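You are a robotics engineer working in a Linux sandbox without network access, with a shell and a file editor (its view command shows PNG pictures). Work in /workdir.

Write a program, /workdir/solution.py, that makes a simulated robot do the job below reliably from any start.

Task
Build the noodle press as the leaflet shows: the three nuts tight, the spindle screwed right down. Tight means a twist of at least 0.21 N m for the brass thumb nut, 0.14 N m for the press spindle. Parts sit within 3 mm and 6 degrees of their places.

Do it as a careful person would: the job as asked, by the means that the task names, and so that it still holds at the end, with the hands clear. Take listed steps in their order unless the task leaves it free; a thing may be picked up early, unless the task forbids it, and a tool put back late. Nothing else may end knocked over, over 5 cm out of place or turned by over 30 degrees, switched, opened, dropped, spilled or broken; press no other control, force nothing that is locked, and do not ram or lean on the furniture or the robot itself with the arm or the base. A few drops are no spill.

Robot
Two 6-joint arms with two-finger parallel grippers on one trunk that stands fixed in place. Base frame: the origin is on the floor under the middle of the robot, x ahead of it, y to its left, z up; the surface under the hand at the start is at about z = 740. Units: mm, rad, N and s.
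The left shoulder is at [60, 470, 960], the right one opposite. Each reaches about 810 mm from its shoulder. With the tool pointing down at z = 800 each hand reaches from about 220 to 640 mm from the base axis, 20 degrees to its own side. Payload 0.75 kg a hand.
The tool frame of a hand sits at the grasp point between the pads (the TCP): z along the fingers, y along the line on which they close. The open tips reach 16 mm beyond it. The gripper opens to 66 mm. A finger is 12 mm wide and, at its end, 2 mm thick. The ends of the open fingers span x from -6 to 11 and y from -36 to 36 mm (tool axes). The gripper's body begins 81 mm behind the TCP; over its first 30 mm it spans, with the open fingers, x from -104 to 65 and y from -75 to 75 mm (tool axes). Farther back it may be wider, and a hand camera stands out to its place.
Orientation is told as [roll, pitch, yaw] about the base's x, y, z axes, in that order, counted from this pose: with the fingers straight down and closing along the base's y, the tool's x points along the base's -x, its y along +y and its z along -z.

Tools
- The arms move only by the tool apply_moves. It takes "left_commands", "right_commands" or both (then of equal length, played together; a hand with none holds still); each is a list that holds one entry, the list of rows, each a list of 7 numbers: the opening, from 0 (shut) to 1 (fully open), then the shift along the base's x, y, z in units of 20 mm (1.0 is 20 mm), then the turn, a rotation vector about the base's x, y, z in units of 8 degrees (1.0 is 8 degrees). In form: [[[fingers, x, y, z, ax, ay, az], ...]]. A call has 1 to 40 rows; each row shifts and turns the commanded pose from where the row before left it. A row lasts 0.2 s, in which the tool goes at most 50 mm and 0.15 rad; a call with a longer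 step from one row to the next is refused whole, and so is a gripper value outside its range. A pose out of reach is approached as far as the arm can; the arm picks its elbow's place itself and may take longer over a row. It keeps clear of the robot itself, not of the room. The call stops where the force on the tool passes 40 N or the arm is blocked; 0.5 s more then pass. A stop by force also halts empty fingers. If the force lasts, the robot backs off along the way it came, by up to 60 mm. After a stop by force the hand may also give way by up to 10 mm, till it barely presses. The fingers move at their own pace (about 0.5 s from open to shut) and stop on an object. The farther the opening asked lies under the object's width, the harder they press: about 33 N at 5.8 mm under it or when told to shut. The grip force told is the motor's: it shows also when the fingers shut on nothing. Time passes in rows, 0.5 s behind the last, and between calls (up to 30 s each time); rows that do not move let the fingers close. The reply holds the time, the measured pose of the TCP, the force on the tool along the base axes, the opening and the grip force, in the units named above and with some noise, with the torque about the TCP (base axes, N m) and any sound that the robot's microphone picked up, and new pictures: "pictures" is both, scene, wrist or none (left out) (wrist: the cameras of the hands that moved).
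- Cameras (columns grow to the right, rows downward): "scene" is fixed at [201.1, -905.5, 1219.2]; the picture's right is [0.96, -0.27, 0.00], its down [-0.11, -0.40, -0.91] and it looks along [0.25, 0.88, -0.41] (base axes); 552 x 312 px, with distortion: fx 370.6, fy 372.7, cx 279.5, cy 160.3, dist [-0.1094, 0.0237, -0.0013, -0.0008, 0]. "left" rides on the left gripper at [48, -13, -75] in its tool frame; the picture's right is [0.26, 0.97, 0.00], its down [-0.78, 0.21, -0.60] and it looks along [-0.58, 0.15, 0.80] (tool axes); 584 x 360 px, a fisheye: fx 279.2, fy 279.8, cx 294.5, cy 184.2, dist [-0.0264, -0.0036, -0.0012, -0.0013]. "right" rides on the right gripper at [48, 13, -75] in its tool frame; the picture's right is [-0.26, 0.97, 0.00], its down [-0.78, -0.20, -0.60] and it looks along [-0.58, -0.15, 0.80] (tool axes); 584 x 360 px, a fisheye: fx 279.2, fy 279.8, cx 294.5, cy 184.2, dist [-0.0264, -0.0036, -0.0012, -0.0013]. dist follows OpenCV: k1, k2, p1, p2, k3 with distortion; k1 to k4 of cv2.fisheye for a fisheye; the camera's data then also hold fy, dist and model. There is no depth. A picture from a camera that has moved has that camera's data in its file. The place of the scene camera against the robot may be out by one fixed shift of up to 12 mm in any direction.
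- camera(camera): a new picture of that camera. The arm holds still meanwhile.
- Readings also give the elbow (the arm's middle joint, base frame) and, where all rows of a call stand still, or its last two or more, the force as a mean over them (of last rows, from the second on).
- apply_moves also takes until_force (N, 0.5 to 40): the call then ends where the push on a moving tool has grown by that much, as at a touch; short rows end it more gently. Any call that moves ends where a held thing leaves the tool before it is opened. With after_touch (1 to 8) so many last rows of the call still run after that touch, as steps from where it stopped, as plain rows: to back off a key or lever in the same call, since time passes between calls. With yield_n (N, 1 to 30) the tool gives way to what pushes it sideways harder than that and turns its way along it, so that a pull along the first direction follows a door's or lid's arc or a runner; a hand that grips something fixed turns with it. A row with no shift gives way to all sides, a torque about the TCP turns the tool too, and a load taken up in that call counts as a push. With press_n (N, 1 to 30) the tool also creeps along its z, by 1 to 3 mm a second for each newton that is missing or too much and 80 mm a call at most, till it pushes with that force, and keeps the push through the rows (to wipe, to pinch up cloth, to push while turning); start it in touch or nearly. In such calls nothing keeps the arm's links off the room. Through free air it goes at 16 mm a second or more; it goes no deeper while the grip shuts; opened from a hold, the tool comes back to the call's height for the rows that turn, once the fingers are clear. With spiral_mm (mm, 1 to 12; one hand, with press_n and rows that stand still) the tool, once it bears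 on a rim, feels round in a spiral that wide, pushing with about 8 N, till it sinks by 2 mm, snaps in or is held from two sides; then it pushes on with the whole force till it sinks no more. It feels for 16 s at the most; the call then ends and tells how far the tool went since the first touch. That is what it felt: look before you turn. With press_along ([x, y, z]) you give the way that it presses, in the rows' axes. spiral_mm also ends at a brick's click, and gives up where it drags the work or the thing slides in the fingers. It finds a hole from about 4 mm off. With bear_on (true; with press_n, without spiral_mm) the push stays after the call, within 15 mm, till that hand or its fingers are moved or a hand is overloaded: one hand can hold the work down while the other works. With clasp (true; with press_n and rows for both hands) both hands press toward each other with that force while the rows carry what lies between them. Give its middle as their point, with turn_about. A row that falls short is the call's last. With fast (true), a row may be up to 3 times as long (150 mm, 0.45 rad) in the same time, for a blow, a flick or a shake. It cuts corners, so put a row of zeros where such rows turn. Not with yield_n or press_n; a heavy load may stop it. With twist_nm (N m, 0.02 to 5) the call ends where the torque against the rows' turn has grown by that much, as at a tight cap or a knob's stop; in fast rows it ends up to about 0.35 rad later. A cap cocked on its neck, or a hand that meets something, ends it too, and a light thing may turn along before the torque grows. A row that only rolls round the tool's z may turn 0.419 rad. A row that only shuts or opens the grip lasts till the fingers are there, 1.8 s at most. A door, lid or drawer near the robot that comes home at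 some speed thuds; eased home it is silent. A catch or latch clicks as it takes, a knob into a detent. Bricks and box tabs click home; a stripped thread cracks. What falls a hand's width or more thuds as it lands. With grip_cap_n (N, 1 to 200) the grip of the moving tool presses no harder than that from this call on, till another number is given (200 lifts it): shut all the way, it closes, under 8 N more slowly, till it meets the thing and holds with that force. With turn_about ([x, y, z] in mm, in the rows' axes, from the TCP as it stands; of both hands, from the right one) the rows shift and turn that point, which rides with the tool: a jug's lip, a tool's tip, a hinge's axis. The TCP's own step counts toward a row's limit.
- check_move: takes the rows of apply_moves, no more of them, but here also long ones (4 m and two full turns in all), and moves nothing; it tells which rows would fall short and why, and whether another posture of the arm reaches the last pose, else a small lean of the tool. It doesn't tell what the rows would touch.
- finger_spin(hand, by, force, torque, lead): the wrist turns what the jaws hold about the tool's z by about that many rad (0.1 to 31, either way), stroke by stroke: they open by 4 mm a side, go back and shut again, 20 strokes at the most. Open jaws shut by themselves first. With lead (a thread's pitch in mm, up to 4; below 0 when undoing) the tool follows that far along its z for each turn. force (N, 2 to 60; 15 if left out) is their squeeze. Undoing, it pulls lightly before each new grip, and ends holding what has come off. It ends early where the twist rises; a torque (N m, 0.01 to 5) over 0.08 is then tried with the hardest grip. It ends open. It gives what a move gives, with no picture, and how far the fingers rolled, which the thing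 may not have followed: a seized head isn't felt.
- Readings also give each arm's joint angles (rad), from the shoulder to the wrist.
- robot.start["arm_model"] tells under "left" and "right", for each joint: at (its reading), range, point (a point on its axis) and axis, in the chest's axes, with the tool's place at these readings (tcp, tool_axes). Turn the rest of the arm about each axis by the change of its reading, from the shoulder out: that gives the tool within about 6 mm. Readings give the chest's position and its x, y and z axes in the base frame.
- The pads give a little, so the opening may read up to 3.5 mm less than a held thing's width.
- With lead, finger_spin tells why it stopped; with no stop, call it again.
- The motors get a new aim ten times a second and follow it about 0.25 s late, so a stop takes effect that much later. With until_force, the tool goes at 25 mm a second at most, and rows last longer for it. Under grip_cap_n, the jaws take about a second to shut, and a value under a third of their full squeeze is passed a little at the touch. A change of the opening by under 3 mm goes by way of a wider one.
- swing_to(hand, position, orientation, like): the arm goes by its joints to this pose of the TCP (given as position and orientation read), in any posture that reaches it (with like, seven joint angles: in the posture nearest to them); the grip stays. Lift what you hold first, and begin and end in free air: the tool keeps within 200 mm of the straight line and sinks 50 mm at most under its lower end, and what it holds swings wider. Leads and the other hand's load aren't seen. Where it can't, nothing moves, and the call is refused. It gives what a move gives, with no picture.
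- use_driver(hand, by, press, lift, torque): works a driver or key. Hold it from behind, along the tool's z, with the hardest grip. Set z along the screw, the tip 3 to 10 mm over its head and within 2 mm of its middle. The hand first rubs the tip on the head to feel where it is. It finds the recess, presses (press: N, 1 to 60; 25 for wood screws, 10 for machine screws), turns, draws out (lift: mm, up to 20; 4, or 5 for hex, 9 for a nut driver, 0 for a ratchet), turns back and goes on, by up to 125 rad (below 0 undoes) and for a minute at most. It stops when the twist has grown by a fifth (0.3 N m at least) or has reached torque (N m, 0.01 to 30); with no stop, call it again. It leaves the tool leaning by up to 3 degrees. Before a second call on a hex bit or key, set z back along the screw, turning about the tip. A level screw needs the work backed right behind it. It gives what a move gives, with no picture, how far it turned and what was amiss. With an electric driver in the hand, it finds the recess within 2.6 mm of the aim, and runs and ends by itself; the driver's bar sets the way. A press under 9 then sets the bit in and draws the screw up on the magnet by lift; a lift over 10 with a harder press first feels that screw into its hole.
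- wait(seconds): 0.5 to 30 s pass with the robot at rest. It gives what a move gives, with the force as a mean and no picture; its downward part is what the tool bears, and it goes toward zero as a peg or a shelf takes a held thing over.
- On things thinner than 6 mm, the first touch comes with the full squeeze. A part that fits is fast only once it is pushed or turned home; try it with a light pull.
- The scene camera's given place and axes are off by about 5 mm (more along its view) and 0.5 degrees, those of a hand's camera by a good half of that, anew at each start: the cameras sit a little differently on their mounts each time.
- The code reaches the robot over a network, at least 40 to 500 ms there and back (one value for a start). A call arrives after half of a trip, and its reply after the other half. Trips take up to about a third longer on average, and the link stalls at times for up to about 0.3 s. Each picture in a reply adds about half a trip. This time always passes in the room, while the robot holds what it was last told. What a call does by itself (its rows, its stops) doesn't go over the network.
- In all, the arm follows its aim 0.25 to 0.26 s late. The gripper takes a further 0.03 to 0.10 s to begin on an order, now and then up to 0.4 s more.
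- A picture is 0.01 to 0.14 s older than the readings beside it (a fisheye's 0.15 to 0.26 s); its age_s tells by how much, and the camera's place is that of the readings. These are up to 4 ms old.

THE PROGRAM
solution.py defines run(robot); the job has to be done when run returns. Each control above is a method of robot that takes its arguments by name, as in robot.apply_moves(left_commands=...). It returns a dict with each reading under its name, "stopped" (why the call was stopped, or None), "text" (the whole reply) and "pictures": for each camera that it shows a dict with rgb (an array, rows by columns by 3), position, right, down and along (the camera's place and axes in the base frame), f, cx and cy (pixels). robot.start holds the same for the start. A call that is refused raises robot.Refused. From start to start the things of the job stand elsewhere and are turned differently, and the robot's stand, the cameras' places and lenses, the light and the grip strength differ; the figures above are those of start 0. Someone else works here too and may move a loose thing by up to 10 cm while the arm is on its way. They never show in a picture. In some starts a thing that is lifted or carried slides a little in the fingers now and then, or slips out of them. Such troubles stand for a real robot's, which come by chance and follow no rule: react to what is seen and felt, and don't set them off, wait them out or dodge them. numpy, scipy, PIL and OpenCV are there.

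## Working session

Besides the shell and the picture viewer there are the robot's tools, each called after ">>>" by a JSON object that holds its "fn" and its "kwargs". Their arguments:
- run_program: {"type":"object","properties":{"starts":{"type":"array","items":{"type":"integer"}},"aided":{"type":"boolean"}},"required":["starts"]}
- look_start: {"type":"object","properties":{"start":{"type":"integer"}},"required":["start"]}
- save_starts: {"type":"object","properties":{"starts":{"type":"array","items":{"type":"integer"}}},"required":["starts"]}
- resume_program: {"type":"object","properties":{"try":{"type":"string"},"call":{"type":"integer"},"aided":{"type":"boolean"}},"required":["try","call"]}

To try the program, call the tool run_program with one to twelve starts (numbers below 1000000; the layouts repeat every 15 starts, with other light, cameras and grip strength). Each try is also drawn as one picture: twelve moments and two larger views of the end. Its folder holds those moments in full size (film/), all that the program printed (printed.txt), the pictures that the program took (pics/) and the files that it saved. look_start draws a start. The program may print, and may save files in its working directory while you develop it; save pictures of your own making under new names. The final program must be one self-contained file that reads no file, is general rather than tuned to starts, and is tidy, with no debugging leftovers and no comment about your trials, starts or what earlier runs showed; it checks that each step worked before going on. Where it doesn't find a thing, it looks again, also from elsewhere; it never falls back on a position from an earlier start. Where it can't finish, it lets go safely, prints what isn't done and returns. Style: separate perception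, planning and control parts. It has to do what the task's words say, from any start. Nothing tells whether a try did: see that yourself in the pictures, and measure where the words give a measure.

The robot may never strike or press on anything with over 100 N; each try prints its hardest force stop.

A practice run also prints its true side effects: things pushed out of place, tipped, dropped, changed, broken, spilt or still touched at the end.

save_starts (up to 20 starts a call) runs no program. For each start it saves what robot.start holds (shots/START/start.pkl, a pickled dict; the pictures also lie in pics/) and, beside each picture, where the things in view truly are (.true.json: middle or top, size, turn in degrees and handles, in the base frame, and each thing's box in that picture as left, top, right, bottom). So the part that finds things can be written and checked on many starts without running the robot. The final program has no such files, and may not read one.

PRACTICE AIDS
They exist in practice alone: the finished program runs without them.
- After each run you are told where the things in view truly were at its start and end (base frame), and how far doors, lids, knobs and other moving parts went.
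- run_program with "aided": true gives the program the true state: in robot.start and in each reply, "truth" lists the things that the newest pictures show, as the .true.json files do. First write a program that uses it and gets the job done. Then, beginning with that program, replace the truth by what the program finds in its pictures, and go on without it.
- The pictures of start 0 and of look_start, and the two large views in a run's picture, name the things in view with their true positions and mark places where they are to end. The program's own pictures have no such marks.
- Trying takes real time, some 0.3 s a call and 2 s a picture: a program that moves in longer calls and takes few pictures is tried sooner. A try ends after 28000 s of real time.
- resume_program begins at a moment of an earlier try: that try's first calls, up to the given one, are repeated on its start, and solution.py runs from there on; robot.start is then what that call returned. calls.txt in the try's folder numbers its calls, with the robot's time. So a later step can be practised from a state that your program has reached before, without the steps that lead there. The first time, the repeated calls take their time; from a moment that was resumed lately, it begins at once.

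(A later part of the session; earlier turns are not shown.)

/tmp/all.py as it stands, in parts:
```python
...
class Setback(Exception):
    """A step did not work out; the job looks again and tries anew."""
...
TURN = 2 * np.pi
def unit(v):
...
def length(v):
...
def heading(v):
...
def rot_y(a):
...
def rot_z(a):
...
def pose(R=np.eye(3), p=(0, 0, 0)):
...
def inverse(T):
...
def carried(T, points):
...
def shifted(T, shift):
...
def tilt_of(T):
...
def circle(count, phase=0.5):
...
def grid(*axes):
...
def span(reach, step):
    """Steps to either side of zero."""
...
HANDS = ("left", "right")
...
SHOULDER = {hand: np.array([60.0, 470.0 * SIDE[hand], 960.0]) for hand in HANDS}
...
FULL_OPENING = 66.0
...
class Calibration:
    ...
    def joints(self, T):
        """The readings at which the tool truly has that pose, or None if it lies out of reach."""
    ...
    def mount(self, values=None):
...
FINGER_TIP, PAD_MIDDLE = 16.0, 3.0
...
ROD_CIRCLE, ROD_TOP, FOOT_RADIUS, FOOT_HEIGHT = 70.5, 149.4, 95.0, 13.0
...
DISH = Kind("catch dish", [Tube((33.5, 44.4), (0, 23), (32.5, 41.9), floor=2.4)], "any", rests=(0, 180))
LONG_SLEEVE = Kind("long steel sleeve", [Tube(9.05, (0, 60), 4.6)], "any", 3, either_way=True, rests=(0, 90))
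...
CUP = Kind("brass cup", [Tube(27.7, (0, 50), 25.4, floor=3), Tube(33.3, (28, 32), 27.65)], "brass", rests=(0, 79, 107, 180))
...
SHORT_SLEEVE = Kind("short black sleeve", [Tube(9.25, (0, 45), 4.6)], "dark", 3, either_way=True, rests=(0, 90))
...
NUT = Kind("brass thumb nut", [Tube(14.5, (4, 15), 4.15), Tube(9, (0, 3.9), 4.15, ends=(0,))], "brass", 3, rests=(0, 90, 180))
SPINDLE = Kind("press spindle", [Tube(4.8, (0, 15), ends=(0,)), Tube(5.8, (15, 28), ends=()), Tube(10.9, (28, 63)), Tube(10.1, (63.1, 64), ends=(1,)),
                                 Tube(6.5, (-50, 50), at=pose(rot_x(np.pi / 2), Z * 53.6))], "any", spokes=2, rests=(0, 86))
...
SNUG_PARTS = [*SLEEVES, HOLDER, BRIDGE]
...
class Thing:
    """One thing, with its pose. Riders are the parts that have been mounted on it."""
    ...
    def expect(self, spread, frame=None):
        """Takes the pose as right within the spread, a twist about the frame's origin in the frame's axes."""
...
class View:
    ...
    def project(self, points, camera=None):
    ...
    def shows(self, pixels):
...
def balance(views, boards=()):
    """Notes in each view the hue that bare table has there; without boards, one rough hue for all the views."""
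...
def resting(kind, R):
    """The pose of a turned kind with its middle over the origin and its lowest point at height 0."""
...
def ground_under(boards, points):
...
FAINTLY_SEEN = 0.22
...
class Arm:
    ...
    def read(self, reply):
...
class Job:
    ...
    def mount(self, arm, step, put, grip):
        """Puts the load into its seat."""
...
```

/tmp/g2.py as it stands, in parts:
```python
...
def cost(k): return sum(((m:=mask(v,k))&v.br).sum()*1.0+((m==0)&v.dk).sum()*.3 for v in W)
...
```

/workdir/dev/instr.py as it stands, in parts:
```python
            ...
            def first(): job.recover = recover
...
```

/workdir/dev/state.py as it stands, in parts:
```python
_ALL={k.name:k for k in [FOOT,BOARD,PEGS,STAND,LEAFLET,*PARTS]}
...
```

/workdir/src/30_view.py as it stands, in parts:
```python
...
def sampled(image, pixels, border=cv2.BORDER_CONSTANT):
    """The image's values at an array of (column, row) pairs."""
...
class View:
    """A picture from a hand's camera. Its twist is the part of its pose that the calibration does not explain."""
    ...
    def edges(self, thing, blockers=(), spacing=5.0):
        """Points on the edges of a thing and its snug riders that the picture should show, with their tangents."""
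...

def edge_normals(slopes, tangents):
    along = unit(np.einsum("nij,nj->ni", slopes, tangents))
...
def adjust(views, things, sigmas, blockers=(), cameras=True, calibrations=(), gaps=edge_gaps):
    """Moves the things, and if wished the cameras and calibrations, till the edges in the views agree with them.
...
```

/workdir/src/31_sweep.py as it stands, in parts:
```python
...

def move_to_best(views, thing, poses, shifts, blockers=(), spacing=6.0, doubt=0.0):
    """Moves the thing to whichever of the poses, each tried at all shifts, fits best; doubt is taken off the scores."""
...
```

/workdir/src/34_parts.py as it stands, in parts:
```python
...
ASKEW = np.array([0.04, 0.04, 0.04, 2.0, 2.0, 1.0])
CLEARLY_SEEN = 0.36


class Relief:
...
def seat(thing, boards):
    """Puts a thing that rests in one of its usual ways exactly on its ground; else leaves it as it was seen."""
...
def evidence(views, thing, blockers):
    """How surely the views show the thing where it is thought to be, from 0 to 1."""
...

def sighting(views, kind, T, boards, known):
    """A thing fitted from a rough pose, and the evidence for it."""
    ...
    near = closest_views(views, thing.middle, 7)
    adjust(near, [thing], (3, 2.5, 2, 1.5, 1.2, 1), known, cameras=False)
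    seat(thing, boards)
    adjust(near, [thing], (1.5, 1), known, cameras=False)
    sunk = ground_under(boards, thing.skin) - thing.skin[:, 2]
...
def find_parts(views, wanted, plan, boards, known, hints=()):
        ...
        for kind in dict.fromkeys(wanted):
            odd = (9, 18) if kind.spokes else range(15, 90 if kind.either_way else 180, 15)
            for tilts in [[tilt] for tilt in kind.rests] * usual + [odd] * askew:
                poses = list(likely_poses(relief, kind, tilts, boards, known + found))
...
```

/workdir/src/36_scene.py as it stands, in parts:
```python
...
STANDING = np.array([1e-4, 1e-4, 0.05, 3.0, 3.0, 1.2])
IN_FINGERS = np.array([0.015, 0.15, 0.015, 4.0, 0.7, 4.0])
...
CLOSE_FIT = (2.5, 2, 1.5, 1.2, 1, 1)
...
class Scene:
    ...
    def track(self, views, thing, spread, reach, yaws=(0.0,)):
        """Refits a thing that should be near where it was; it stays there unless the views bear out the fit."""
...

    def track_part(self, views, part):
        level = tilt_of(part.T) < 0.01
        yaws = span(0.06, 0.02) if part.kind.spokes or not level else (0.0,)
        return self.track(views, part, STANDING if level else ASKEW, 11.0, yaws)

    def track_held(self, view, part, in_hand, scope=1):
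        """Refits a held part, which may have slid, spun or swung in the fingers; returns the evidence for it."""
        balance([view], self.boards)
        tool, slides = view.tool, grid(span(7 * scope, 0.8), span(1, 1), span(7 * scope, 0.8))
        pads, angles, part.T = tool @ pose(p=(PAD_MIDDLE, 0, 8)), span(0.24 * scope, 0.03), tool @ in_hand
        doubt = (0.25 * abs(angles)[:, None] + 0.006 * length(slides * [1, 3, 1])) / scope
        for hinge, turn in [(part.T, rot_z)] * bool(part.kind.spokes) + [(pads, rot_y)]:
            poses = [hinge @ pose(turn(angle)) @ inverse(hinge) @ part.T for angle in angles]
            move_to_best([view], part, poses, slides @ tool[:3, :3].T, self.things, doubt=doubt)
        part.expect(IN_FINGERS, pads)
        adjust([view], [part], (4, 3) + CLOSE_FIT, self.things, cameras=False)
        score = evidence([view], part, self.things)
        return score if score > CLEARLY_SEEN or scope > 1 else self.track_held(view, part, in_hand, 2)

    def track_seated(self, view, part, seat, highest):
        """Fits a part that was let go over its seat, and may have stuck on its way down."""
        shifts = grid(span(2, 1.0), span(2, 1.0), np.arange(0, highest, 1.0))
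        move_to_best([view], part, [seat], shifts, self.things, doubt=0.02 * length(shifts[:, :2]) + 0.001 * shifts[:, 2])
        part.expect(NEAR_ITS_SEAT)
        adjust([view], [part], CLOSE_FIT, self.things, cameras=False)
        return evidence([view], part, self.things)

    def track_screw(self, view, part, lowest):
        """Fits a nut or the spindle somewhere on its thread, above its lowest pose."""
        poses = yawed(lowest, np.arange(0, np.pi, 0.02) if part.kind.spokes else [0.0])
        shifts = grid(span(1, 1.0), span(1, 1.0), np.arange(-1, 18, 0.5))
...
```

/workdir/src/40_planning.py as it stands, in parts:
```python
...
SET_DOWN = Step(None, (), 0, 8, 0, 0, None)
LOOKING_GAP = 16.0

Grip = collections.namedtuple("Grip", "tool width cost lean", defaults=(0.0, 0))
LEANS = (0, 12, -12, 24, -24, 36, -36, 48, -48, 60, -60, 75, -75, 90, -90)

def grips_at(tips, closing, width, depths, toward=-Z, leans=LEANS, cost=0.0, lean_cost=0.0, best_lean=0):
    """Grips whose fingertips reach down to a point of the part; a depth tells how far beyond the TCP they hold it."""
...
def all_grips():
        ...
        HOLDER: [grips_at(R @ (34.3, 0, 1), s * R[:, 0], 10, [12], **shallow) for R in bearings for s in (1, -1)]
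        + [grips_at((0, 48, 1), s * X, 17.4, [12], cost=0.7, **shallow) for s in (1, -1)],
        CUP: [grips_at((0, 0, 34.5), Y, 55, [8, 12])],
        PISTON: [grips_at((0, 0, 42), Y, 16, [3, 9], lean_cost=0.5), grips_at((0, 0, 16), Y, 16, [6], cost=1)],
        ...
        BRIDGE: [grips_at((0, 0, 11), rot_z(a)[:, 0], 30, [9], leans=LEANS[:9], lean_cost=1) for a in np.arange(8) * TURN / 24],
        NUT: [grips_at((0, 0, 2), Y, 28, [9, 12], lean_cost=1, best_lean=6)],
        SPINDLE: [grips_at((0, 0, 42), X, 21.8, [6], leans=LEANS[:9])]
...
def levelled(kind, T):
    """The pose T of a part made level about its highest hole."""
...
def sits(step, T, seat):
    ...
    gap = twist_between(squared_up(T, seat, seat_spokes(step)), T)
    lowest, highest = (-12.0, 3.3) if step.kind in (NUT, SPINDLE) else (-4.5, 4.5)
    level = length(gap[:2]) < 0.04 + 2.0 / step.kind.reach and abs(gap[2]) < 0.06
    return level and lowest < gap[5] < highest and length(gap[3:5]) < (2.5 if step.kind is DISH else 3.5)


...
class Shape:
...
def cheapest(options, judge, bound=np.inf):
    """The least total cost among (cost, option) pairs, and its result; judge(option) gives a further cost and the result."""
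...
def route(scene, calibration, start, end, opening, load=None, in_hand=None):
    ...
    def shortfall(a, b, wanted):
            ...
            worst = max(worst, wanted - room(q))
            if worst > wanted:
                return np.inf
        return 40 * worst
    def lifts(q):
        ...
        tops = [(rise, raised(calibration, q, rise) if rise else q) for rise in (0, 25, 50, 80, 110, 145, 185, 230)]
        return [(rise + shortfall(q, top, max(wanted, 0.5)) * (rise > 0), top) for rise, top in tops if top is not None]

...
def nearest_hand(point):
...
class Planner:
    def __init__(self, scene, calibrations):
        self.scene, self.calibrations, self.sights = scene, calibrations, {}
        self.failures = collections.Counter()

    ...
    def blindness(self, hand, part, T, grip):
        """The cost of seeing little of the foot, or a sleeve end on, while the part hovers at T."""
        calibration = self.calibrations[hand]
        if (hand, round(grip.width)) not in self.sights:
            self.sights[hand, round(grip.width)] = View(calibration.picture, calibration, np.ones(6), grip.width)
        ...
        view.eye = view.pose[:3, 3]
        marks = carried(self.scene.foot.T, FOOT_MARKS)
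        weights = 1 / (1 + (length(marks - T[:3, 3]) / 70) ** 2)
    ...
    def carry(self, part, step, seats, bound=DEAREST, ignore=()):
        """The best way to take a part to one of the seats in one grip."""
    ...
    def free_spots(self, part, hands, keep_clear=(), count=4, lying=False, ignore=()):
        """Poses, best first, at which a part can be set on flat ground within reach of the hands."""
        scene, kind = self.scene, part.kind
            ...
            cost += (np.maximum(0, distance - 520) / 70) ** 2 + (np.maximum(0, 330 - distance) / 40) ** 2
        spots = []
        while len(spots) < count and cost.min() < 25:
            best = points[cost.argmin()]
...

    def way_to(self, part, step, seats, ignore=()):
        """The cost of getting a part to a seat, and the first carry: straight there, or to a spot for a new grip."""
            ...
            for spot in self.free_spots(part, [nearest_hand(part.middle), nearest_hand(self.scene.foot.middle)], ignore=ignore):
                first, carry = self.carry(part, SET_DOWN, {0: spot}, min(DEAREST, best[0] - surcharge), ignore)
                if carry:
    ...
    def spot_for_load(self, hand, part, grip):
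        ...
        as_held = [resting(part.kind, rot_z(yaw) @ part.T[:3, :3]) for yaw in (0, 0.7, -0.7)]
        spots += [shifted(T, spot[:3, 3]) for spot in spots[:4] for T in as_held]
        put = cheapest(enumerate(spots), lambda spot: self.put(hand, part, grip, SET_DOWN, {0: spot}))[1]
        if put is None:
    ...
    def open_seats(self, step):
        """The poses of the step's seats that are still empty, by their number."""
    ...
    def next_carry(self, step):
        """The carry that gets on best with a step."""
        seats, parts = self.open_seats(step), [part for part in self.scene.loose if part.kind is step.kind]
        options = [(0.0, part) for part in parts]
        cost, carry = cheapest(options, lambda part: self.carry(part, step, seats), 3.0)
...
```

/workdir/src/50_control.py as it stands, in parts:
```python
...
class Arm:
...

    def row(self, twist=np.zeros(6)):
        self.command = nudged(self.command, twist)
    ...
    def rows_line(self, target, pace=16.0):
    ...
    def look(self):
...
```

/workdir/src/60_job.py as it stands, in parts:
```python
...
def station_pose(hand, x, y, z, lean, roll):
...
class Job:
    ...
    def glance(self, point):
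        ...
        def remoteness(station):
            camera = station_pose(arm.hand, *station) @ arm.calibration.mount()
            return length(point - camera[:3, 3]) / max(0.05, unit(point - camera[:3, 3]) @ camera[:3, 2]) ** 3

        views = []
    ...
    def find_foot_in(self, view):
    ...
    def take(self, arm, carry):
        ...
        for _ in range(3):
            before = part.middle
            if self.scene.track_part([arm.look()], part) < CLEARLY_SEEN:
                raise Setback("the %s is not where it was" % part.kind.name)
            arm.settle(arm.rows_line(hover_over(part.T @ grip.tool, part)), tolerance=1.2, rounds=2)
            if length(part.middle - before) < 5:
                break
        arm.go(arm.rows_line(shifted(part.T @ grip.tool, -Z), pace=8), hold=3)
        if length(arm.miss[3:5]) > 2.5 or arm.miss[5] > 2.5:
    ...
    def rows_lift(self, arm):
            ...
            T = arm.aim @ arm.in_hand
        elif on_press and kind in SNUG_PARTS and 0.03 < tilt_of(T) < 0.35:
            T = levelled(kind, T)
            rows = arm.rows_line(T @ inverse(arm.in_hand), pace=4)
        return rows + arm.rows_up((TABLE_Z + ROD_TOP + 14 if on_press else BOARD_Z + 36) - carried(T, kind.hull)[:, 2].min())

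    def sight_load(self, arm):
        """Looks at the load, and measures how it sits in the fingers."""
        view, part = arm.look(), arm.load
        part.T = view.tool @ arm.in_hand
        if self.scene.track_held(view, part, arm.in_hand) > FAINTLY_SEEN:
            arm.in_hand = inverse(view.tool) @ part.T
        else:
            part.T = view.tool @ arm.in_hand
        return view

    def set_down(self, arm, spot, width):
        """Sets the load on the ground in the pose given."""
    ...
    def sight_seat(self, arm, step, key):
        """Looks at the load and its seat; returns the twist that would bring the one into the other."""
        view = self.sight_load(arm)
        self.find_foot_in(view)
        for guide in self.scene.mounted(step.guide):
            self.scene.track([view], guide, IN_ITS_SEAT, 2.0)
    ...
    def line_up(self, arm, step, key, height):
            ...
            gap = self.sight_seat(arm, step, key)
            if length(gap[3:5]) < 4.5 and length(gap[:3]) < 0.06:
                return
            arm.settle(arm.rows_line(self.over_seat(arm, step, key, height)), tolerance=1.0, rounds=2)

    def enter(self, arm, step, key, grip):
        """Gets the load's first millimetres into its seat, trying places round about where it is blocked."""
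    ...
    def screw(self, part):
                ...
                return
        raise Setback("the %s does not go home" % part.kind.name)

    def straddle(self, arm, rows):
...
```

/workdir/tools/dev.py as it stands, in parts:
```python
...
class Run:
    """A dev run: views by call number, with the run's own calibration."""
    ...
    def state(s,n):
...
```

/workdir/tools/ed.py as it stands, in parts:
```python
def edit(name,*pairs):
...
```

```bash
cd /workdir; cat tools/plansim.py; cat tools/mock.py; cat tools/build.py; cat tools/heldtest.py; ls; ls runs | tail -40
```

```text
exec(open('/workdir/tools/dev.py').read())
ab=lambda k:k.name.split()[-1][:3] if 'sleeve' not in k.name else k.name[0].upper()
lean=lambda T:round(np.degrees(np.arccos(min(1,-T[2,2]))))
def cc(P,c):
    cl=P.scene.cloud([c.part]); tk=c.take.T@c.grip.tool; tp=c.put.T@c.grip.tool
    return c.grip.cost+P.judge_take(c.part,c.grip,c.take.T,cl)[0]+P.judge_put(c.hand,c.part,c.grip,c.step,c.put.T,0,cl)[0]+P.effort(c.hand,tk,tk)+P.effort(c.hand,tp,tp)
def show(P,c,t0,cost=None):
    tk=c.take.T@c.grip.tool; tp=c.put.T@c.grip.tool
    cal=P.calibrations[c.hand]
    route(P.scene,cal,cal.joints(shifted(tk,Z*40)),cal.joints(shifted(tp,Z*(LOOKING_GAP+(c.step.entry if c.step is SET_DOWN else ROD_TOP)-c.step.rest))),c.grip.width,c.part,inverse(c.grip.tool))
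    return ' %s:%s%d>%d%s%s'%(ab(c.part.kind),c.hand[0],lean(tk),lean(tp),'d%d'%c.put.drop if c.put.drop else '','@%d,%d'%tuple(c.put.T[:2,3])+'~'*int(c.put.T[2,2]<.5) if c.step is SET_DOWN else '')+'(%.0f)'%cc(P,c)+('[%ds]'%(time.time()-t0) if time.time()-t0>12 else '')
for n in map(int,sys.argv[1:]):
    S,C=loadstate(pickle.load(open('/tmp/s_%d.pk'%(30+n),'rb'))); P=Planner(S,C); o='%d:'%n; T0=time.time()
    try:
        for _ in range(12):
            t0=time.time(); d=next_drag(P,np.inf if 'DRAG' in o else 720)
            if not d: break
            c=clearing_carry(P,d)
            if c: o+=show(P,c,t0); c.part.T=c.put.T; continue
            pin=(S.foot.T@RODS[d.rod])[:2,3]; tr,tu=trailed(S.foot.T[:2,3],pin,d.shift[None,:2])
            S.foot.move_to(pose(rot_z(tu[0])@S.foot.T[:3,:3],(*tr[0,-1],740))); o+=' DRAG%s%d(%d,%d)->(%d,%d)'%(d.hand[0],lean(d.tool),*d.shift[:2],*tr[0,-1])
        for step in STEPS:
            for _ in range(10):
                if not P.open_seats(step): break
                t0=time.time(); c=P.next_carry(step); o+=show(P,c,t0); c.part.T=c.put.T
                if c.step is step: S.loose.remove(c.part); S.foot.riders.append(c.part)
    except Setback as e: o+=' !!! '+str(e)
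    print(o,'(%d s)'%(time.time()-T0),flush=True)
"""mock.py LAYOUT SEED TROUBLE : runs the job's logic against an ideal robot with random troubles"""
import sys
lay,seed,trouble=int(sys.argv[1]),int(sys.argv[2]),float(sys.argv[3])
exec(open('/workdir/tools/dev.py').read())
rng=np.random.default_rng(seed)
S,C=loadstate(pickle.load(open('/tmp/s_%d.pk'%(30+lay),'rb')))
start=readlog('/workdir/runs/019_start60')[0][2]; start={**start,'pictures':{h:picture(p) for h,p in start['pictures'].items()}}
class Mock:
    class Refused(Exception): pass
    def __init__(s):
        s.start=start; s.T={h:pose_reading(start,h) for h in HANDS}; s.w={h:66. for h in HANDS}; s.t=0; s.n=0; s.strokes=0
        for h in HANDS: q=joint_reading(start,h); s.T[h]=forward(h,q-sag(q))[2]
    def reply(s,stopped=None,up=0):
        r={'stopped':stopped,'text':'','time_s':s.t}
        for h in HANDS:
            q=backward(h,shifted(s.T[h],Z*up))
            if q is None: print('UNREACHABLE',h,s.T[h][:3,3]); q=job.arms[h].goal
            q=q+sag(q); q[5]=job.arms[h].goal[5]+wrapped(q[5]-job.arms[h].goal[5]); T=forward(h,q)[2]
            r.update({h+'_position':T[:3,3],h+'_orientation':Rotation.from_matrix(T[:3,:3]@TOOL_DOWN).as_euler('xyz'),h+'_joint angles':np.insert(q,2,0),h+'_gripper_width':s.w[h],h+'_wrist_torque':-T[:3,2]*rng.uniform(0,.5)*(s.w[h]<30)})
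        return r
    def apply_moves(s,left_commands=None,right_commands=None,**o):
        s.n+=1
        for h,c in (('left',left_commands),('right',right_commands)):
            if c:
                assert 1<=len(c[0])<=40
                for r in c[0]:
                    r=np.array(r); tw=np.r_[np.radians(r[4:]*8),r[1:4]*20]; roll=length(np.cross(unit(tw[:3]),s.T[h][:3,2]))<1e-3 and length(tw[3:])<1e-6
                    assert 0<=r[0]<=1 and length(tw[3:])<=50 and length(tw[:3])<=(0.419 if roll else 0.15),r
                    s.T[h]=nudged(s.T[h],tw); s.w[h]=r[0]*66 if r[0]>0 else (s.w[h] if s.w[h]<60 and getattr(s,'shut'+h,0) else want[0]); setattr(s,'shut'+h,r[0]==0)
                s.t+=len(c[0])*.2+.5
        if 'twist_nm' in o:
            s.strokes+=1
            if s.strokes%7==0: return s.reply('the torque grew')
        if rng.random()<trouble*0.03: return s.reply('stopped by force')
        return s.reply(up=rng.choice([0,6,9,14],p=[1-trouble*.6,trouble*.3,trouble*.2,trouble*.1]))
    def wait(s,seconds): return s.reply()
    def camera(s,camera): return {'pictures':start['pictures']}
want=[8.]
_c=Arm.close_on
def close_on(s,w): want[0]=w-.5; return _c(s,w)
Arm.close_on=close_on
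Scene.track=lambda s,*a,**k:0.1 if rng.random()<trouble*.02 else .7
def held(s,view,part,in_hand,scope=1):
    part.T=shifted(view.tool@in_hand,Z*(7 if rng.random()<trouble*.2 else 0)); return .7
Scene.track_held=held
Scene.track_seated=lambda s,*a:.7
def ts(s,view,part,lowest):
    part.T=shifted(lowest,Z*(1.5 if hasattr(part,'seen') else 9)); part.seen=1; return .7
Scene.track_screw=ts
def ff(s,view,rod,pin,turn):
    s.foot.move_to(pose(rot_z(turn)@(s.foot.T@rod)[:3,:3],(*pin[:2],TABLE_Z))@inverse(rod)); return .7
Scene.follow_foot=ff
def review(s,*a):
    for k in s.missing: s.loose.append(Thing(k,job.planner.free_spots(Thing(k,np.eye(4)),['right'])[0]))
Scene.review=review
R=Mock(); job=Job(R); job.scene=S
for h in HANDS: C[h].picture=start['pictures'][h]; job.arms[h].calibration=C[h]
job.planner=Planner(S,C); t0=time.time(); job.run(); print('sim %.0f s, %d calls, cpu %.0f'%(R.t,R.n,time.time()-t0))
"""build.py [final | dev [RUN CALL] [+extra.py]]"""
import sys,glob,pickle,zlib,base64,re
src=''.join(open(f).read() for f in sorted(glob.glob('/workdir/src/*.py')))
a=[x for x in sys.argv[1:] if x[0]!='+']; extra=[x[1:] for x in sys.argv[1:] if x[0]=='+']
if a[0]=='dev':
    res=''
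    if len(a)>1:
        D=pickle.load(open('/workdir/runs/%s/state_%04d.pk'%(a[1],int(a[2])),'rb')); D['n']=int(a[2])
        f=open('/workdir/runs/%s/log.pk'%a[1],'rb'); L=[]
        while True:
            try: L.append(pickle.load(f)[2])
            except Exception: break
        first=int(open('/workdir/runs/%s/trace.txt'%a[1]).readline().split()[0])
        last={}
        for r in L[:D['n']-first+1]: last.update({k:v for k,v in r.items() if k.startswith(('left_','right_'))})
        D['last']=last
        res=base64.b64encode(zlib.compress(pickle.dumps(D))).decode()
    src+=''.join(open('/workdir/dev/%s.py'%n).read() for n in ('log','state','instr'))+'_RESUME = %r\n'%res+''.join(open(e).read() for e in extra)
compile(src,'solution.py','exec')
open('/workdir/solution.py','w').write(src); print(len(src.splitlines()),'lines')
exec(open('/workdir/tools/dev.py').read())
import re
# relative error between a held part and the foot, against the truth
rng=np.random.default_rng(0); res={}
for name in sys.argv[1:]:
    R=Run(name); T=open(R.dir+'/trace.txt').read()
    calls=[int(m) for m in re.findall(r'(?m)^ *(\d+) +\S+ +seat gap',T)]; done=collections.Counter()
    for n in calls:
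        S,C=R.state(n); v=R.view(n,C); ft=near_truth(v,FOOT,np.zeros(3)); key=max(m for m in R.states if m<=n)
        done[key]+=1
        if ft is None or done[key]>6: continue
        m=re.search(r'(?m)^ *%d +\S+ +held \S+ (.*?) \((.*?)\)'%n,T); kind=_ALL[m[1]]; mid=np.array(eval(m[2]))
        t=near_truth(v,kind,mid)
        if t is None or t['tilt']>2: continue
        off=S.foot.middle-truemid(ft); part=truething(t); part.T=shifted(part.T,truemid(t)-part.middle+off+rng.normal(0,1,3))
        if kind.spokes==3: pass
        S.loose=[p for p in S.loose if length(p.middle-part.middle)>100]+[part]
        ih=inverse(v.tool)@part.T
        if kind not in (DISH,HOLDER):
            lv=inverse(ih)[:3,3]; ih[1,3]-=carried(ih,Z*(lv[2]-6))[1]
        a=S.track_held(v,part,ih); b=S.track_foot([v])
        if b<.22: print('foot lost',name,n); continue
        tf=truething(ft).T; k=min(range(3),key=lambda k:abs(wrapped(heading(S.foot.T[:3,0])-heading(tf[:3,0])+k*TURN/3)))
        F=S.foot.T@pose(rot_z(k*TURN/3)); e=tf[:3,:3]@(carried(inverse(F),part.middle)-carried(inverse(tf),truemid(t)))
        res.setdefault(kind.name,[]).append(np.r_[length(e[:2]),e[2],e@unit(part.middle-v.eye),np.degrees(wrapped(heading(F[:3,0])-heading(tf[:3,0]))),np.degrees(tilt_of(F)),a,b])
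        if length(e[:2])>2: print(name,n,kind.name,e,res[kind.name][-1])
for k,r in res.items(): print(k,len(r),'xy z ray yaw tilt scores: mean',np.mean(r,0),'sd',np.std(r,0))
bak
dev
pics
runs
shots
solution.py
src
start0
tools
view
016_start51
017_start51
018_start51
019_start60
019_start61
019_start62
019_start63
019_start64
019_start65
019_start67
019_start68
019_start69
019_start70
019_start73
019_start74
020_start77
021_start75
021_start76
021_start79
021_start80
021_start81
021_start82
021_start83
021_start84
021_start86
021_start87
021_start88
021_start92
022_start100
022_start101
022_start102
022_start103
022_start104
022_start91
022_start93
022_start94
022_start95
022_start97
022_start98
022_start99
```

```bash
cd /workdir; cat > /tmp/e1.py <<'EOF'
exec(open('/workdir/tools/ed.py').read())
edit('30_view.py',
('''def edge_normals(slopes, tangents):''','''@functools.lru_cache(maxsize=32)
def blank_view(calibration, width):
    return View(calibration.picture, calibration, np.ones(6), width)


def preview(calibration, tool, width):
    """A view that tells what a hand's camera would show at a tool pose."""
    view = blank_view(calibration, round(width))
    view.pose = tool @ calibration.mount()
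    view.eye = view.pose[:3, 3]
    return view


def edge_normals(slopes, tangents):'''))
edit('31_sweep.py',
('''def move_to_best(''','''def edge_tally(views, thing, blockers):
    """How much of the thing's edges the views bear out, and how much there is of them; edges that coincide count once."""
    tally = np.zeros(2)
    for view in views:
        points, tangents = view.edges(thing, blockers, 1.5)
        if len(points) > 3:
            pixels, slopes = view.slopes(points)
            nx, ny = edge_normals(slopes, tangents).T
            agreement = (sampled(view.grain, pixels) * np.stack([nx * nx - ny * ny, 2 * nx * ny], 1)).sum(1)
            weights = 1 / np.exp(-0.5 * (length(pixels[:, None] - pixels) / 1.8) ** 2).sum(1)
            tally += agreement @ weights, weights.sum()
    return tally


def move_to_best('''))
edit('34_parts.py',
('''CLEARLY_SEEN = 0.36
''','''CLEARLY_SEEN = 0.36
NUT_TURNED_OVER = pose(rot_y(np.pi), Z * sum(NUT.solids[0].z))
'''),
('''def sighting(views, kind, T, boards, known):''','''def find_hub(views, thing, blockers):
    """Turns a nut over if the views show its small hub on the other side of its wheel."""
    if thing.kind is NUT:
        others, other = [blocker for blocker in blockers if blocker is not thing], Thing(NUT, thing.T @ NUT_TURNED_OVER)
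        mine, theirs = (edge_tally(views, nut, others) for nut in (thing, other))
        if (theirs - mine) @ [1, -0.1] > 0.04 * mine[1]:
            thing.T = other.T


def sighting(views, kind, T, boards, known):'''),
('''known, cameras=False)
    seat(thing, boards)''','''known, cameras=False)
    find_hub(near, thing, known)
    seat(thing, boards)'''),
('''            odd = (9, 18) if kind.spokes else range(15, 90 if kind.either_way else 180, 15)
''','''            odd = (9, 18) if kind.spokes and not usual else range(15, 90 if kind.either_way or kind.spokes else 180, 15)
'''))
edit('36_scene.py',
(('    def track_part(self','    def track_seated('),'''    def track_part(self, views, part):
        level = tilt_of(part.T) < 0.01
        yaws = span(0.06, 0.02) if part.kind.spokes or not level else (0.0,)
        score = self.track(views, part, STANDING if level else ASKEW, 11.0, yaws)
        if score > CLEARLY_SEEN:
            find_hub(views, part, self.things)
        return score

    def track_held(self, view, part, in_hand):
        """Refits a held part, which may have slid, spun or swung in the fingers, seeking ever farther; returns the evidence for it."""
        balance([view], self.boards)
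        tool, fits = view.tool, []
        pads = tool @ pose(p=(PAD_MIDDLE, 0, 8))
        for slide, spin, sway, trust in ((7, 0.24, 0.24, 0.0), (14, 0.48, 0.48, 0.0), (8, 0, 1.6, -0.1)):
            part.T, slides = tool @ in_hand, grid(span(slide, 0.8), span(1, 1), span(slide, 0.8))
            for hinge, turn, most in [(part.T, rot_z, spin)] * bool(part.kind.spokes and spin) + [(pads, rot_y, sway)]:
                angles = span(most, 0.03)
                poses = [hinge @ pose(turn(angle)) @ inverse(hinge) @ part.T for angle in angles]
                doubt = 0.06 * abs(angles)[:, None] / most + 0.042 * length(slides * [1, 3, 1]) / slide
                move_to_best([view], part, poses, slides @ tool[:3, :3].T, self.things, doubt=doubt)
            part.expect(IN_FINGERS, pads)
            adjust([view], [part], (4, 3) + CLOSE_FIT, self.things, cameras=False)
            fits.append((evidence([view], part, self.things) + trust, part.T))
            if fits[-1][0] > CLEARLY_SEEN:
                find_hub([view], part, self.things)
                return fits[-1][0]
        score, part.T = max(fits, key=lambda fit: fit[0])
        return score

'''))
EOF
python /tmp/e1.py; cat dev/state.py dev/log.py; python tools/tr.py 022_start102 190-240 | cut -c1-220
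```

```text
_ALL={k.name:k for k in [FOOT,BOARD,PEGS,STAND,LEAFLET,*PARTS]}
def dumpstate(S,C):
    d=lambda L:[(t.kind.name,t.T) for t in L]
    return dict(C={h:dict(vars(C[h])) for h in C},foot=d(S.foot.group),boards=d(S.boards),fixtures=d(S.fixtures),loose=d(S.loose),low=S.low,high=S.high)
def loadstate(D):
    u=lambda L:[Thing(_ALL[n],T) for n,T in L]
    S=Scene.__new__(Scene); S.foot,*r=u(D['foot']); S.foot.riders=r; S.boards=u(D['boards']); S.fixtures=u(D['fixtures']); S.loose=u(D['loose']); S.low,S.high=D['low'],D['high']
    C={h:Calibration.__new__(Calibration) for h in HANDS}
    for h in C:
        vars(C[h]).update(D['C'][h]); p=C[h].picture
        if np.ndim(p['rgb'])<3: C[h].picture={**p,'rgb':cv2.imdecode(p['rgb'],1)}
    return S,C


import pickle as _pickle, time as _time, traceback as _tb
class _Logged:
    """Development wrapper: records all calls, pictures as PNG."""
    def __init__(s, robot):
        s.r = robot; s.start = robot.start; s.Refused = robot.Refused; s.f = open("log.pk", "wb"); s.n = 0; s.t = 0; s.truth = None
        s.put("start", {}, robot.start)
    def put(s, name, k, r):
        r = dict(r)
        if r.get("pictures"):
            r["pictures"] = {h: {**p, "rgb": cv2.imencode(".png", np.asarray(p["rgb"]))[1]} for h, p in r["pictures"].items()}
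            s.truth = r.get("truth")
        s.t = r.get("time_s", s.t)
        _pickle.dump((name, k, r), s.f); s.f.flush()
    def __getattr__(s, name):
        def call(**k):
            r = getattr(s.r, name)(**k); s.n += 1; s.put(name, k, r); return r
        return call
191 490s let go, miss (0.4,1.2,3.5)(0.1,-0.2,-0.3) w16.8
194 493s track 0.65 foot (352.9,-96.1,814.4) t0.5 err(-2.1,-0.1,0.4) t0
194 493s seated 0.33 long (410.4,-54.8,783) t0.6 err(-1.6,0.2,0) t0 gap (0.3,0.4,0.2)(-0.4,-0.8,0)
194 493s state, cpu 82
194 493s CARRY left holder (607.9,250.5,754) t0.0 err(-0.2,-0.1,0) t0 lean 12>12 w17 to (353,-96,813) drop 0
196 500s track 0.73 holder (606.3,251.9,756.6) t0.0 err(-1.8,1.2,2.6) t0
202 513s close True w17.7 miss (1.4,-0.3,4.8)(-0.2,-0.6,0.1)
203 520s enter
204 520s held 0.13 holder (353.1,-95.4,902.7) t2.1 err(21,-12.9,43.7) t48 slid (-0.9,1.1,-0.5)(-1.9,0.9,-8.3)
204 520s held 0.13 holder (353.1,-95.4,902.7) t2.1 err(21,-12.9,43.7) t48 slid (-0.9,1.1,-0.5)(-1.9,0.9,-8.3)
204 520s track 0.55 foot (352.7,-96.4,812.6) t0.1 err(-2.3,-0.4,-1.4) t0
204 520s seat gap (0.9,-0.5,-87.1)(-1.2,-0.4,0.4) miss (-0.9,-0.1,-6.6)(0.7,0.3,0) w17.7
208 533s push, miss (0.1,1.4,0.7)(0.2,0.1,-0.1)
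209 535s wiggle, miss (0.4,-0.3,4.7)(-0.4,0,0.2)
211 539s held 0.12 holder (352.8,-95.1,893.1) t1.4 err(18.8,-13.7,52.1) t48 slid (-1.3,-1,-7.1)(-1.2,-1.2,-6.6)
211 539s held 0.12 holder (352.8,-95.1,893.1) t1.4 err(18.8,-13.7,52.1) t48 slid (-1.3,-1,-7.1)(-1.2,-1.2,-6.6)
211 539s track 0.57 foot (352.5,-96.5,813) t0.2 err(-2.5,-0.5,-1) t0
211 539s seat gap (-1,-2.1,-70.6)(0.3,0.3,-0.4) miss (0.7,1.3,2.3)(-0.2,-0.2,0.4) w17.7
211 539s entered
212 543s wiggle, miss (0.9,-0.3,7.4)(-0.8,-0.3,0.2)
213 547s wiggle, miss (-0.9,1.2,8.1)(-0.8,-0.1,0.4)
215 552s wiggle, miss (10.2,2.6,7.1)(-0.6,-0.9,1.2)
216 556s wiggle, miss (10.5,4.7,7.6)(-0.4,-0.8,1.2)
218 562s wiggle, miss (10.6,0.6,20.2)(-1.5,-1.1,1.1)
219 565s wiggle, miss (10.8,2.8,19.8)(-2.2,-1.5,0.9)
221 570s let go, miss (10.5,3.6,7.7)(-0.5,-0.6,1.2) w17.5
224 574s track 0.74 foot (352.9,-96.4,812.9) t0.2 err(-2.1,-0.4,-1.1) t0
224 574s seated 0.07 holder (352.4,-96.5,817.8) t1.1 err(21.2,-21,17.8) t59 gap (-0.5,0,2.6)(0.1,0.9,-0.2)
224 574s !! SETBACK the holder does not sit in its place
224 574s RECOVER [352.9 -96.1 814.4]
235 600s track 0.67 foot (353.7,-98.9,815.2) t0.1 err(-1.3,-2.9,1.2) t0
235 600s track 0.47 dish (355.5,-98.1,765.8) t0.4 err(-0.5,-4.1,1.8) t0
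235 600s track 0.11 holder (352.4,-96.5,817.8) t1.1 err(21.2,-21,17.8) t59
235 600s track 0.66 nut (450.4,65.9,757.6) t8.3 err(0.4,-1.1,0.6) t0
235 600s track 0.61 short (277.3,-214.8,762.9) t0.0 err(-0.7,-3.8,0.9) t0
235 600s hint 0.12 holder (352.2,-96.8,813.2) t0.8 err(21,-21.4,13.2) t59 gap (-1.5,2,-3.8)(0.7,0.4,0.2)
```

```bash
cd /workdir; cat > /tmp/e2.py <<'EOF'
exec(open('/workdir/tools/ed.py').read())
edit('40_planning.py',
("12], cost=0.7, **shallow)","12], cost=4, **shallow)"),
("        CUP: [grips_at((0, 0, 34.5), Y, 55, [8, 12])],","        CUP: [grips_at((0, 0, 34.5), Y, 55, [8, 12]), grips_at((0, 0, 22), Y, 55, [8], Z, cost=2)],"),
("        NUT: [grips_at((0, 0, 2), Y, 28, [9, 12], lean_cost=1, best_lean=6)],","        NUT: [grips_at((0, 0, 2), Y, 28, [9, 12], lean_cost=1, best_lean=6), grips_at((0, 0, 13.5), Y, 28, [12], Z, cost=2)],"),
('''    lowest, highest = (-12.0, 3.3) if step.kind in (NUT, SPINDLE) else (-4.5, 4.5)
    level = length(gap[:2]) < 0.04 + 2.0 / step.kind.reach and abs(gap[2]) < 0.06
    return level and lowest < gap[5] < highest and length(gap[3:5]) < (2.5 if step.kind is DISH else 3.5)
''','''    lowest, highest, aside = SEAT_TOLERANCES.get(step.kind, (-4.5, 4.5, 3.5))
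    level = length(gap[:2]) < 0.04 + 2.0 / step.kind.reach and abs(gap[2]) < 0.06
    return level and lowest < gap[5] < highest and length(gap[3:5]) < aside
'''),
('''LOOKING_GAP = 16.0
''','''LOOKING_GAP = 16.0
# How far below, above and beside its rest a part may be seen and still sit in its seat.
SEAT_TOLERANCES = {DISH: (-4.5, 4.5, 2.5), LONG_SLEEVE: (-8, 8, 7), SHORT_SLEEVE: (-8, 8, 7), NUT: (-12, 3.3, 3.5), SPINDLE: (-12, 3.3, 3.5)}
'''),
("            if worst > wanted:\n","            if worst > max(wanted, 2.0):\n"),
("shortfall(q, top, max(wanted, 0.5))","shortfall(q, top, wanted)"),
("        self.scene, self.calibrations, self.sights = scene, calibrations, {}\n        self.failures = collections.Counter()","        self.scene, self.calibrations, self.failures = scene, calibrations, collections.Counter()"),
(("        calibration = self.calibrations[hand]\n        if (hand, round","        marks = carried("),"        view = preview(self.calibrations[hand], T @ grip.tool, grip.width)\n"),
(("        spots = []\n        while len(spots) < count","    def way_to("),'''        tilt, spots = math.radians(min(kind.rests, key=lambda rest: abs(rest - 90))), []
        while len(spots) < count and cost.min() < 25:
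            best = points[cost.argmin()]
            yaws = heading(best - SHOULDER[hands[0]]) + np.arange(6) * TURN / 6
            poses = [resting(kind, rot_z(yaw) @ rot_y(-tilt)) for yaw in yaws] if lying else [np.eye(4)]
            spots.append({key: shifted(T, best + Z * ground_under(scene.boards, best)) for key, T in enumerate(poses)})
            cost[length(points - best) < 45] = np.inf
        return spots

    def move_aside(self, parts, keep_clear):
        """A carry that takes one of the parts to free ground; one that does not stand may be laid on its side."""
        user = nearest_hand(self.scene.foot.middle)
        options = [(rank / 2 + 4 * lying + (hand != user), (part, spot))
                   for part in parts for lying in {False, tilt_of(part.T) > 0.7} for hand in HANDS
                   for rank, spot in enumerate(self.free_spots(part, [hand], [keep_clear], 3, lying))]
        return cheapest(options, lambda option: self.carry(option[0], SET_DOWN, option[1]))[1]

'''),
('"""Poses, best first, at which a part can be set on flat ground within reach of the hands."""','"""Spots, best first, at which a part can be set on flat ground within reach of the hands; each is a dict of poses."""'),
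("self.carry(part, SET_DOWN, {0: spot}, min(","self.carry(part, SET_DOWN, spot, min("),
('''        spots += [shifted(T, spot[:3, 3]) for spot in spots[:4] for T in as_held]
        put = cheapest(enumerate(spots), lambda spot: self.put(hand, part, grip, SET_DOWN, {0: spot}))[1]''',
'''        spots += [{key: shifted(T, spot[0][:3, 3]) for key, T in enumerate(as_held)} for spot in spots[:4]]
        put = cheapest(enumerate(spots), lambda spot: self.put(hand, part, grip, SET_DOWN, spot))[1]'''),
('''        """The carry that gets on best with a step."""
        seats, parts = self.open_seats(step), [part for part in self.scene.loose if part.kind is step.kind]
''','''        """The carry that gets on best with a step; a part that has stuck or fallen on the press goes first."""
        seats, parts = self.open_seats(step), [part for part in self.scene.loose if part.kind is step.kind]
        parts = [part for part in parts if length((part.middle - self.scene.foot.middle)[:2]) < FOOT_RADIUS] or parts
'''))
edit('60_job.py',
('''            camera = station_pose(arm.hand, *station) @ arm.calibration.mount()
            return length(point - camera[:3, 3]) / max(0.05, unit(point - camera[:3, 3]) @ camera[:3, 2]) ** 3
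''','''            view = preview(arm.calibration, station_pose(arm.hand, *station), FULL_OPENING)
            shown = view.shows(view.project(point + circle(6) * 15)).mean()
            return length(point - view.eye) / max(0.05, unit(point - view.eye) @ view.pose[:3, 2]) ** 3 / (shown + 0.1)
'''),
('''            before = part.middle
            if self.scene.track_part([arm.look()], part) < CLEARLY_SEEN:
                raise Setback("the %s is not where it was" % part.kind.name)
''','''            before = part.middle
            score = self.scene.track_part([arm.look()], part)
            if score < FAINTLY_SEEN:
                self.scene.loose.remove(part)
            if score < CLEARLY_SEEN or part.T[:3, 2] @ carry.take.T[:3, 2] < 0:
                raise Setback("the %s does not lie as it did" % part.kind.name)
'''),
('''        elif on_press and kind in SNUG_PARTS and 0.03 < tilt_of(T) < 0.35:
            T = levelled(kind, T)
            rows = arm.rows_line(T @ inverse(arm.in_hand), pace=4)
''','''        elif on_press and kind in SNUG_PARTS and 0.03 < tilt_of(T) < 0.35 and arm.reaches(levelled(kind, T) @ inverse(arm.in_hand)):
            T = levelled(kind, T)
            rows = arm.rows_line(T @ inverse(arm.in_hand), pace=4)
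'''),
(('    def sight_load(self','    def set_down('),'''    def sight_load(self, arm):
        """Looks at the load, and measures how it sits in the fingers; returns the view, and whether it showed the load."""
        view, part = arm.look(), arm.load
        part.T = view.tool @ arm.in_hand
        seen = self.scene.track_held(view, part, arm.in_hand) > FAINTLY_SEEN
        if seen:
            arm.in_hand = inverse(view.tool) @ part.T
        part.T = view.tool @ arm.in_hand
        return view, seen

'''),
('''        view = self.sight_load(arm)
        self.find_foot_in(view)
''','''        view, seen = self.sight_load(arm)
        if not seen:
            raise Setback("the %s is not seen in the fingers" % arm.load.kind.name)
        self.find_foot_in(view)
'''),
('''            if length(gap[3:5]) < 4.5 and length(gap[:3]) < 0.06:
                return
''','''            if length(gap[3:5]) < 4.5 and length(gap[:3]) < 0.06:
                return
            if length(gap[:2]) > 0.5:
                raise Setback("the %s has swung too far in the fingers" % arm.load.kind.name)
'''),
('''                return
        raise Setback("the %s does not go home" % part.kind.name)''','''                return
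        self.scene.foot.riders.remove(part)
        self.scene.loose.append(part)
        raise Setback("the %s does not go home" % part.kind.name)'''))
edit('50_control.py',
('''    def row(self, twist''','''    def reaches(self, tool):
        return self.calibration.joints(tool) is not None

    def row(self, twist'''))
EOF
python /tmp/e2.py
cat > tools/held2.py <<'EOF'
exec(open('/workdir/tools/dev.py').read())
import re
# replays track_held on recorded views: compares with the run's result and looks for flips
only=sys.argv[1]
for name in sys.argv[2:]:
    R=Run(name); T=open(R.dir+'/trace.txt').read(); seen=set(); out=[]
    for m in re.finditer(r'(?m)^ *(\d+) +\S+ +held (\S+) (.*?) \((.*?)\) t(\S+) (?:err\S+ t(\d+) )?slid \((.*?)\)\((.*?)\)',T):
        n=int(m[1])
        if n in seen or (only not in m[3] and float(m[2])>.36): continue
        seen.add(n); S,C=R.state(n); v=R.view(n,C); kind=_ALL[m[3]]; mid=np.array(eval(m[4]))
        tilt=float(m[5])
        if tilt>8: continue
        cands=[p for p in S.loose if p.kind is kind]
        yaw=heading(S.foot.T[:3,0]) if kind.spokes==3 else 0
        part=Thing(kind,pose(rot_z(yaw),mid-kind.middle)); S.loose=[p for p in S.loose if p.kind is not kind]+[part]
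        ih=inverse(v.tool)@part.T; t0=time.time()
        mg=[]
        def fh(views,thing,bl):
            if thing.kind is NUT:
                o=[b for b in bl if b is not thing]; a,b=(edge_tally(views,t,o) for t in (thing,Thing(NUT,thing.T@NUT_TURNED_OVER))); mg.append((b-a)@[1,-.1]/a[1])
        find_hub=fh
        a=S.track_held(v,part,ih)
        if kind is NUT and mg and float(m[2])>.36: out.append('%d:%.3f%s'%(n,mg[0],'' if int(m[6] or 0)<20 else 'T'+m[6]))
        else: out.append('\n   %d %s was %s now %.2f tilt %.0f true %s (%.1fs)'%(n,kind.name,m[2],a,np.degrees(tilt_of(part.T)),m[6],time.time()-t0))
    print(name,' '.join(out),flush=True)
EOF
export OPENBLAS_NUM_THREADS=1
(python tools/held2.py nut $(cd runs; ls -d 022_*) > /tmp/h1.txt 2>&1 &  python tools/held2.py nut $(cd runs; ls -d 021_*) > /tmp/h2.txt 2>&1; wait); cat /tmp/h1.txt /tmp/h2.txt | cut -c1-900
```

```text
022_start100 393:-0.173 399:-0.183 413:-0.187 418:-0.191 433:-0.090 447:-0.161 453:-0.158
022_start101 320:-0.191 326:-0.176 337:-0.180 340:-0.196 355:-0.210 369:-0.146 372:-0.174
022_start102 
   204 red cup holder was 0.13 now 0.46 tilt 48 true 48 (2.5s) 
   211 red cup holder was 0.12 now 0.09 tilt 0 true 48 (2.4s)
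022_start103 369:-0.190 375:-0.184 385:-0.206 391:-0.216 393:-0.213 400:-0.189 402:-0.200 404:-0.201 429:0.088 443:-0.162 449:-0.152
022_start104 377:-0.171 384:-0.154 397:-0.159 403:-0.162 416:-0.145 430:-0.136 433:-0.135
022_start91 363:-0.133 370:-0.153 381:-0.097 387:-0.163 389:-0.121 396:-0.161 398:-0.122 402:-0.148 404:-0.137 411:-0.160 445:0.156T179 448:0.165T178 454:0.149T178
022_start93 324:-0.119 329:-0.187 342:-0.096 347:-0.166 359:-0.209 365:-0.176
022_start94 388:-0.179 395:-0.184 397:-0.194 399:-0.192 410:-0.178 417:-0.212 419:-0.195 421:-0.195 428:-0.192 430:-0.203 437:-0.212 439:-0.220 441:-0.195 454:-0.310 471:-0.081 477:-0.159
022_start95 
   277 long steel sleeve was 0.34 now 0.37 tilt 1 true 179 (0.1s) 520:-0.139 523:-0.152 530:-0.162 594:-0.314 598:-0.242
022_start97 392:-0.163 399:-0.185 412:-0.322 416:-0.316 429:-0.125 444:-0.029 451:-0.017
022_start98 364:-0.090 371:-0.171 373:-0.165 375:-0.121 381:-0.185 383:-0.124 388:-0.165 390:-0.136 397:-0.163 399:-0.127 405:-0.153 415:-0.182 421:-0.175 453:-0.105 468:-0.184 473:-0.176
022_start99 338:-0.170 341:-0.194 348:-0.183 350:-0.178 363:-0.158 370:-0.143 372:-0.129 378:-0.133 390:-0.110 406:-0.086 412:-0.171
021_start75 394:-0.115 400:-0.217 412:-0.098 418:-0.150 429:-0.196 434:-0.182
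021_start76 479:-0.233 484:-0.229 494:-0.195 498:-0.200 510:-0.156 524:-0.141 531:-0.191
021_start79 413:-0.191 419:-0.189 431:-0.175 435:-0.184 449:-0.078 456:-0.106 458:-0.090 465:-0.124 467:-0.121 472:-0.121 474:-0.068 480:-0.094 482:-0.096 487:-0.122 489:-0.088 496:-0.091 498:-0.114 504:-0.112 506:-0.104 511:-0.108 513:-0.075 518:-0.118 520:-0.083 527:-0.128 529:-0.109 536:-0.127 538:-0.084 545:-0.122 547:-0.093 554:-0.110 558:-0.077 582:-0.015 585:0.051 591:0.066
021_start80 398:-0.125 404:-0.128 417:-0.129 421:-0.128 436:-0.120 442:-0.126
021_start81 383:-0.151 389:-0.169 400:-0.177 404:-0.184 417:-0.163 421:-0.145
021_start82 
   113 long steel sleeve was 0.35 now 0.34 tilt 0 true 1 (0.7s) 346:-0.156 352:-0.191 404:-0.071 409:-0.076 411:-0.080 413:-0.058 415:-0.091 419:-0.070 432:-0.209 435:-0.283 441:-0.231 554:-0.007 560:-0.002
021_start83 378:-0.147 384:-0.172 398:-0.114 404:-0.114 415:-0.150 429:-0.149 436:-0.141 438:-0.151 444:-0.154
021_start84 328:-0.172 334:-0.172 336:-0.169 338:-0.167 344:-0.158 355:-0.161 362:-0.162 372:-0.127 386:-0.174 389:-0.200
021_start86 305:-0.175 312:-0.179 323:-0.179 329:-0.191 342:-0.143 344:-0.130 350:-0.152
021_start87 
   261 red cup holder was 0.36 now 0.77 tilt 0 true 0 (0.5s) 
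   288 red cup holder was 0.30 now 0.78 tilt 1 true 2 (0.5s) 
   290 red cup holder was 0.33 now 0.78 tilt 4 true 4 (0.5s) 552:-0.186 558:-0.198 572:-0.114 579:-0.211 593:-0.145 618:-0.135 621:-0.135 646:-0.157 652:-0.172
021_start88 374:-0.199 380:-0.192 382:-0.188 384:-0.188 391:-0.180 393:-0.185 399:-0.194 409:-0.179 413:-0.183 427:-0.333 429:-0.323 433:-0.315
021_start92 355:-0.156 359:-0.203 372:-0.145 377:-0.138 379:-0.165 383:-0.165 396:-0.090 410:-0.261 414:-0.233
```

```bash
cd /workdir; export OPENBLAS_NUM_THREADS=1; python tools/tr.py 022_start103 420-445 | cut -c1-170; python tools/tr.py 021_start79 575-595 | cut -c1-170
cat > /tmp/v.py <<'EOF'
exec(open('/workdir/tools/dev.py').read())
ims=[]
for name,n in (('022_start103',429),('021_start79',585),('021_start79',591),('022_start91',445),('022_start97',451),('021_start82',560)):
    R=Run(name); v=R.view(n); ims.append(crop(v,v.tool[:3,3],60,3))
sheet(ims,3,'a')
EOF
python /tmp/v.py
```

```text
423 927s track 0.67 nut (529.7,48.2,757.1) t0.0 err(5.7,4.2,0.1) t0
427 935s close True w27.2 miss (2.9,-0.6,2)(-0.3,-0.5,0.2)
429 942s held 0.63 nut (316.5,53.3,775) t0.9 err(5.5,3.3,0) t1 slid (-1,0.2,-0.6)(-0.1,0.4,-0.1)
432 949s let go, miss (-0.5,-0.6,3)(0,0.1,-0.2) w27.2
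435 952s track 0.66 nut (316.9,51.4,757.1) t0.0 err(5.9,3.4,0.1) t0
435 952s state, cpu 106
435 952s CARRY right nut (316.9,51.4,757.1) t0.0 err(5.9,3.4,0.1) t0 lean 12>12 w28 to (394,-163,884) drop 0
438 965s track 0.55 nut (316.2,50.8,756.3) t0.0 err(5.2,2.8,-0.7) t0
441 971s close True w27.5 miss (1.7,1.4,1.7)(0.4,-0.4,-0.1)
442 977s enter
443 977s held 0.66 nut (393.6,-166.9,910.8) t1.3 err(6.6,3.1,-0.2) t1 slid (2.7,-0.2,-0.8)(0.2,0.9,0)
443 977s track 0.64 foot (369.6,-98.2,815) t0.7 err(5.6,2.8,1) t0
443 977s seat gap (1.6,3.5,-19)(0.6,-0.3,0) miss (0.8,-1.4,-2.8)(-0.1,0,-0.2) w27.5
579 1515s close True w28.1 miss (0.4,-0.2,2)(0,-0.3,0.1)
581 1526s enter
582 1526s held 0.66 nut (403.8,-82.3,912.5) t3.8 err(-3.2,3.7,1.5) t0 slid (1.8,-0.1,0.3)(0.3,3.7,0.1)
582 1526s track 0.66 foot (367.6,-21.7,815.1) t0.2 err(-2.4,4.3,1.1) t0
582 1526s seat gap (-2.7,-0.9,-21)(1.6,3.3,0) miss (0.6,1.5,-0.6)(0,-0.2,0.2) w28.1
585 1532s held 0.61 nut (401.2,-82.7,908.3) t1.3 err(-2.8,3.3,0.3) t4 slid (-0.4,0,0.2)(0,-1.2,0)
585 1532s track 0.66 foot (367.5,-21.5,814.8) t0.2 err(-2.5,4.5,0.8) t0
585 1532s seat gap (0.3,-0.5,-16.9)(-1,-1.2,0) miss (-0.1,0.6,-4.8)(0.3,0.1,0) w28.1
589 1544s push, miss (1.5,0.1,3.9)(-0.3,-0.3,-0.2)
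591 1547s held 0.62 nut (401.6,-83.5,891.3) t1.6 err(-3.4,3.5,0.3) t0 slid (0.1,-0.1,0.1)(0.5,0.8,0.2)
591 1547s track 0.65 foot (367.5,-21.6,815) t0.2 err(-2.5,4.4,1) t0
591 1547s seat gap (-0.2,0.3,0.1)(0.6,1.3,0) miss (0.4,-0.8,2.5)(-0.6,-0.3,0) w28.1
591 1547s entered
591 1547s let go, miss (0.4,-0.8,2.5)(-0.6,-0.3,0) w28.1
594 1552s track 0.70 foot (367.5,-21.3,814.8) t0.3 err(-2.5,4.7,0.8) t0
594 1552s seated 0.64 nut (401.5,-83.4,891.4) t1.2 err(-3.5,3.6,0.4) t0 gap (0,-0.7,0)(-0.1,-0.9,0)
594 1552s state, cpu 132
594 1552s SCREW nut (296.6,-20.4,890.8) t0.3 err(-3.4,4.6,-0.2) t0
```

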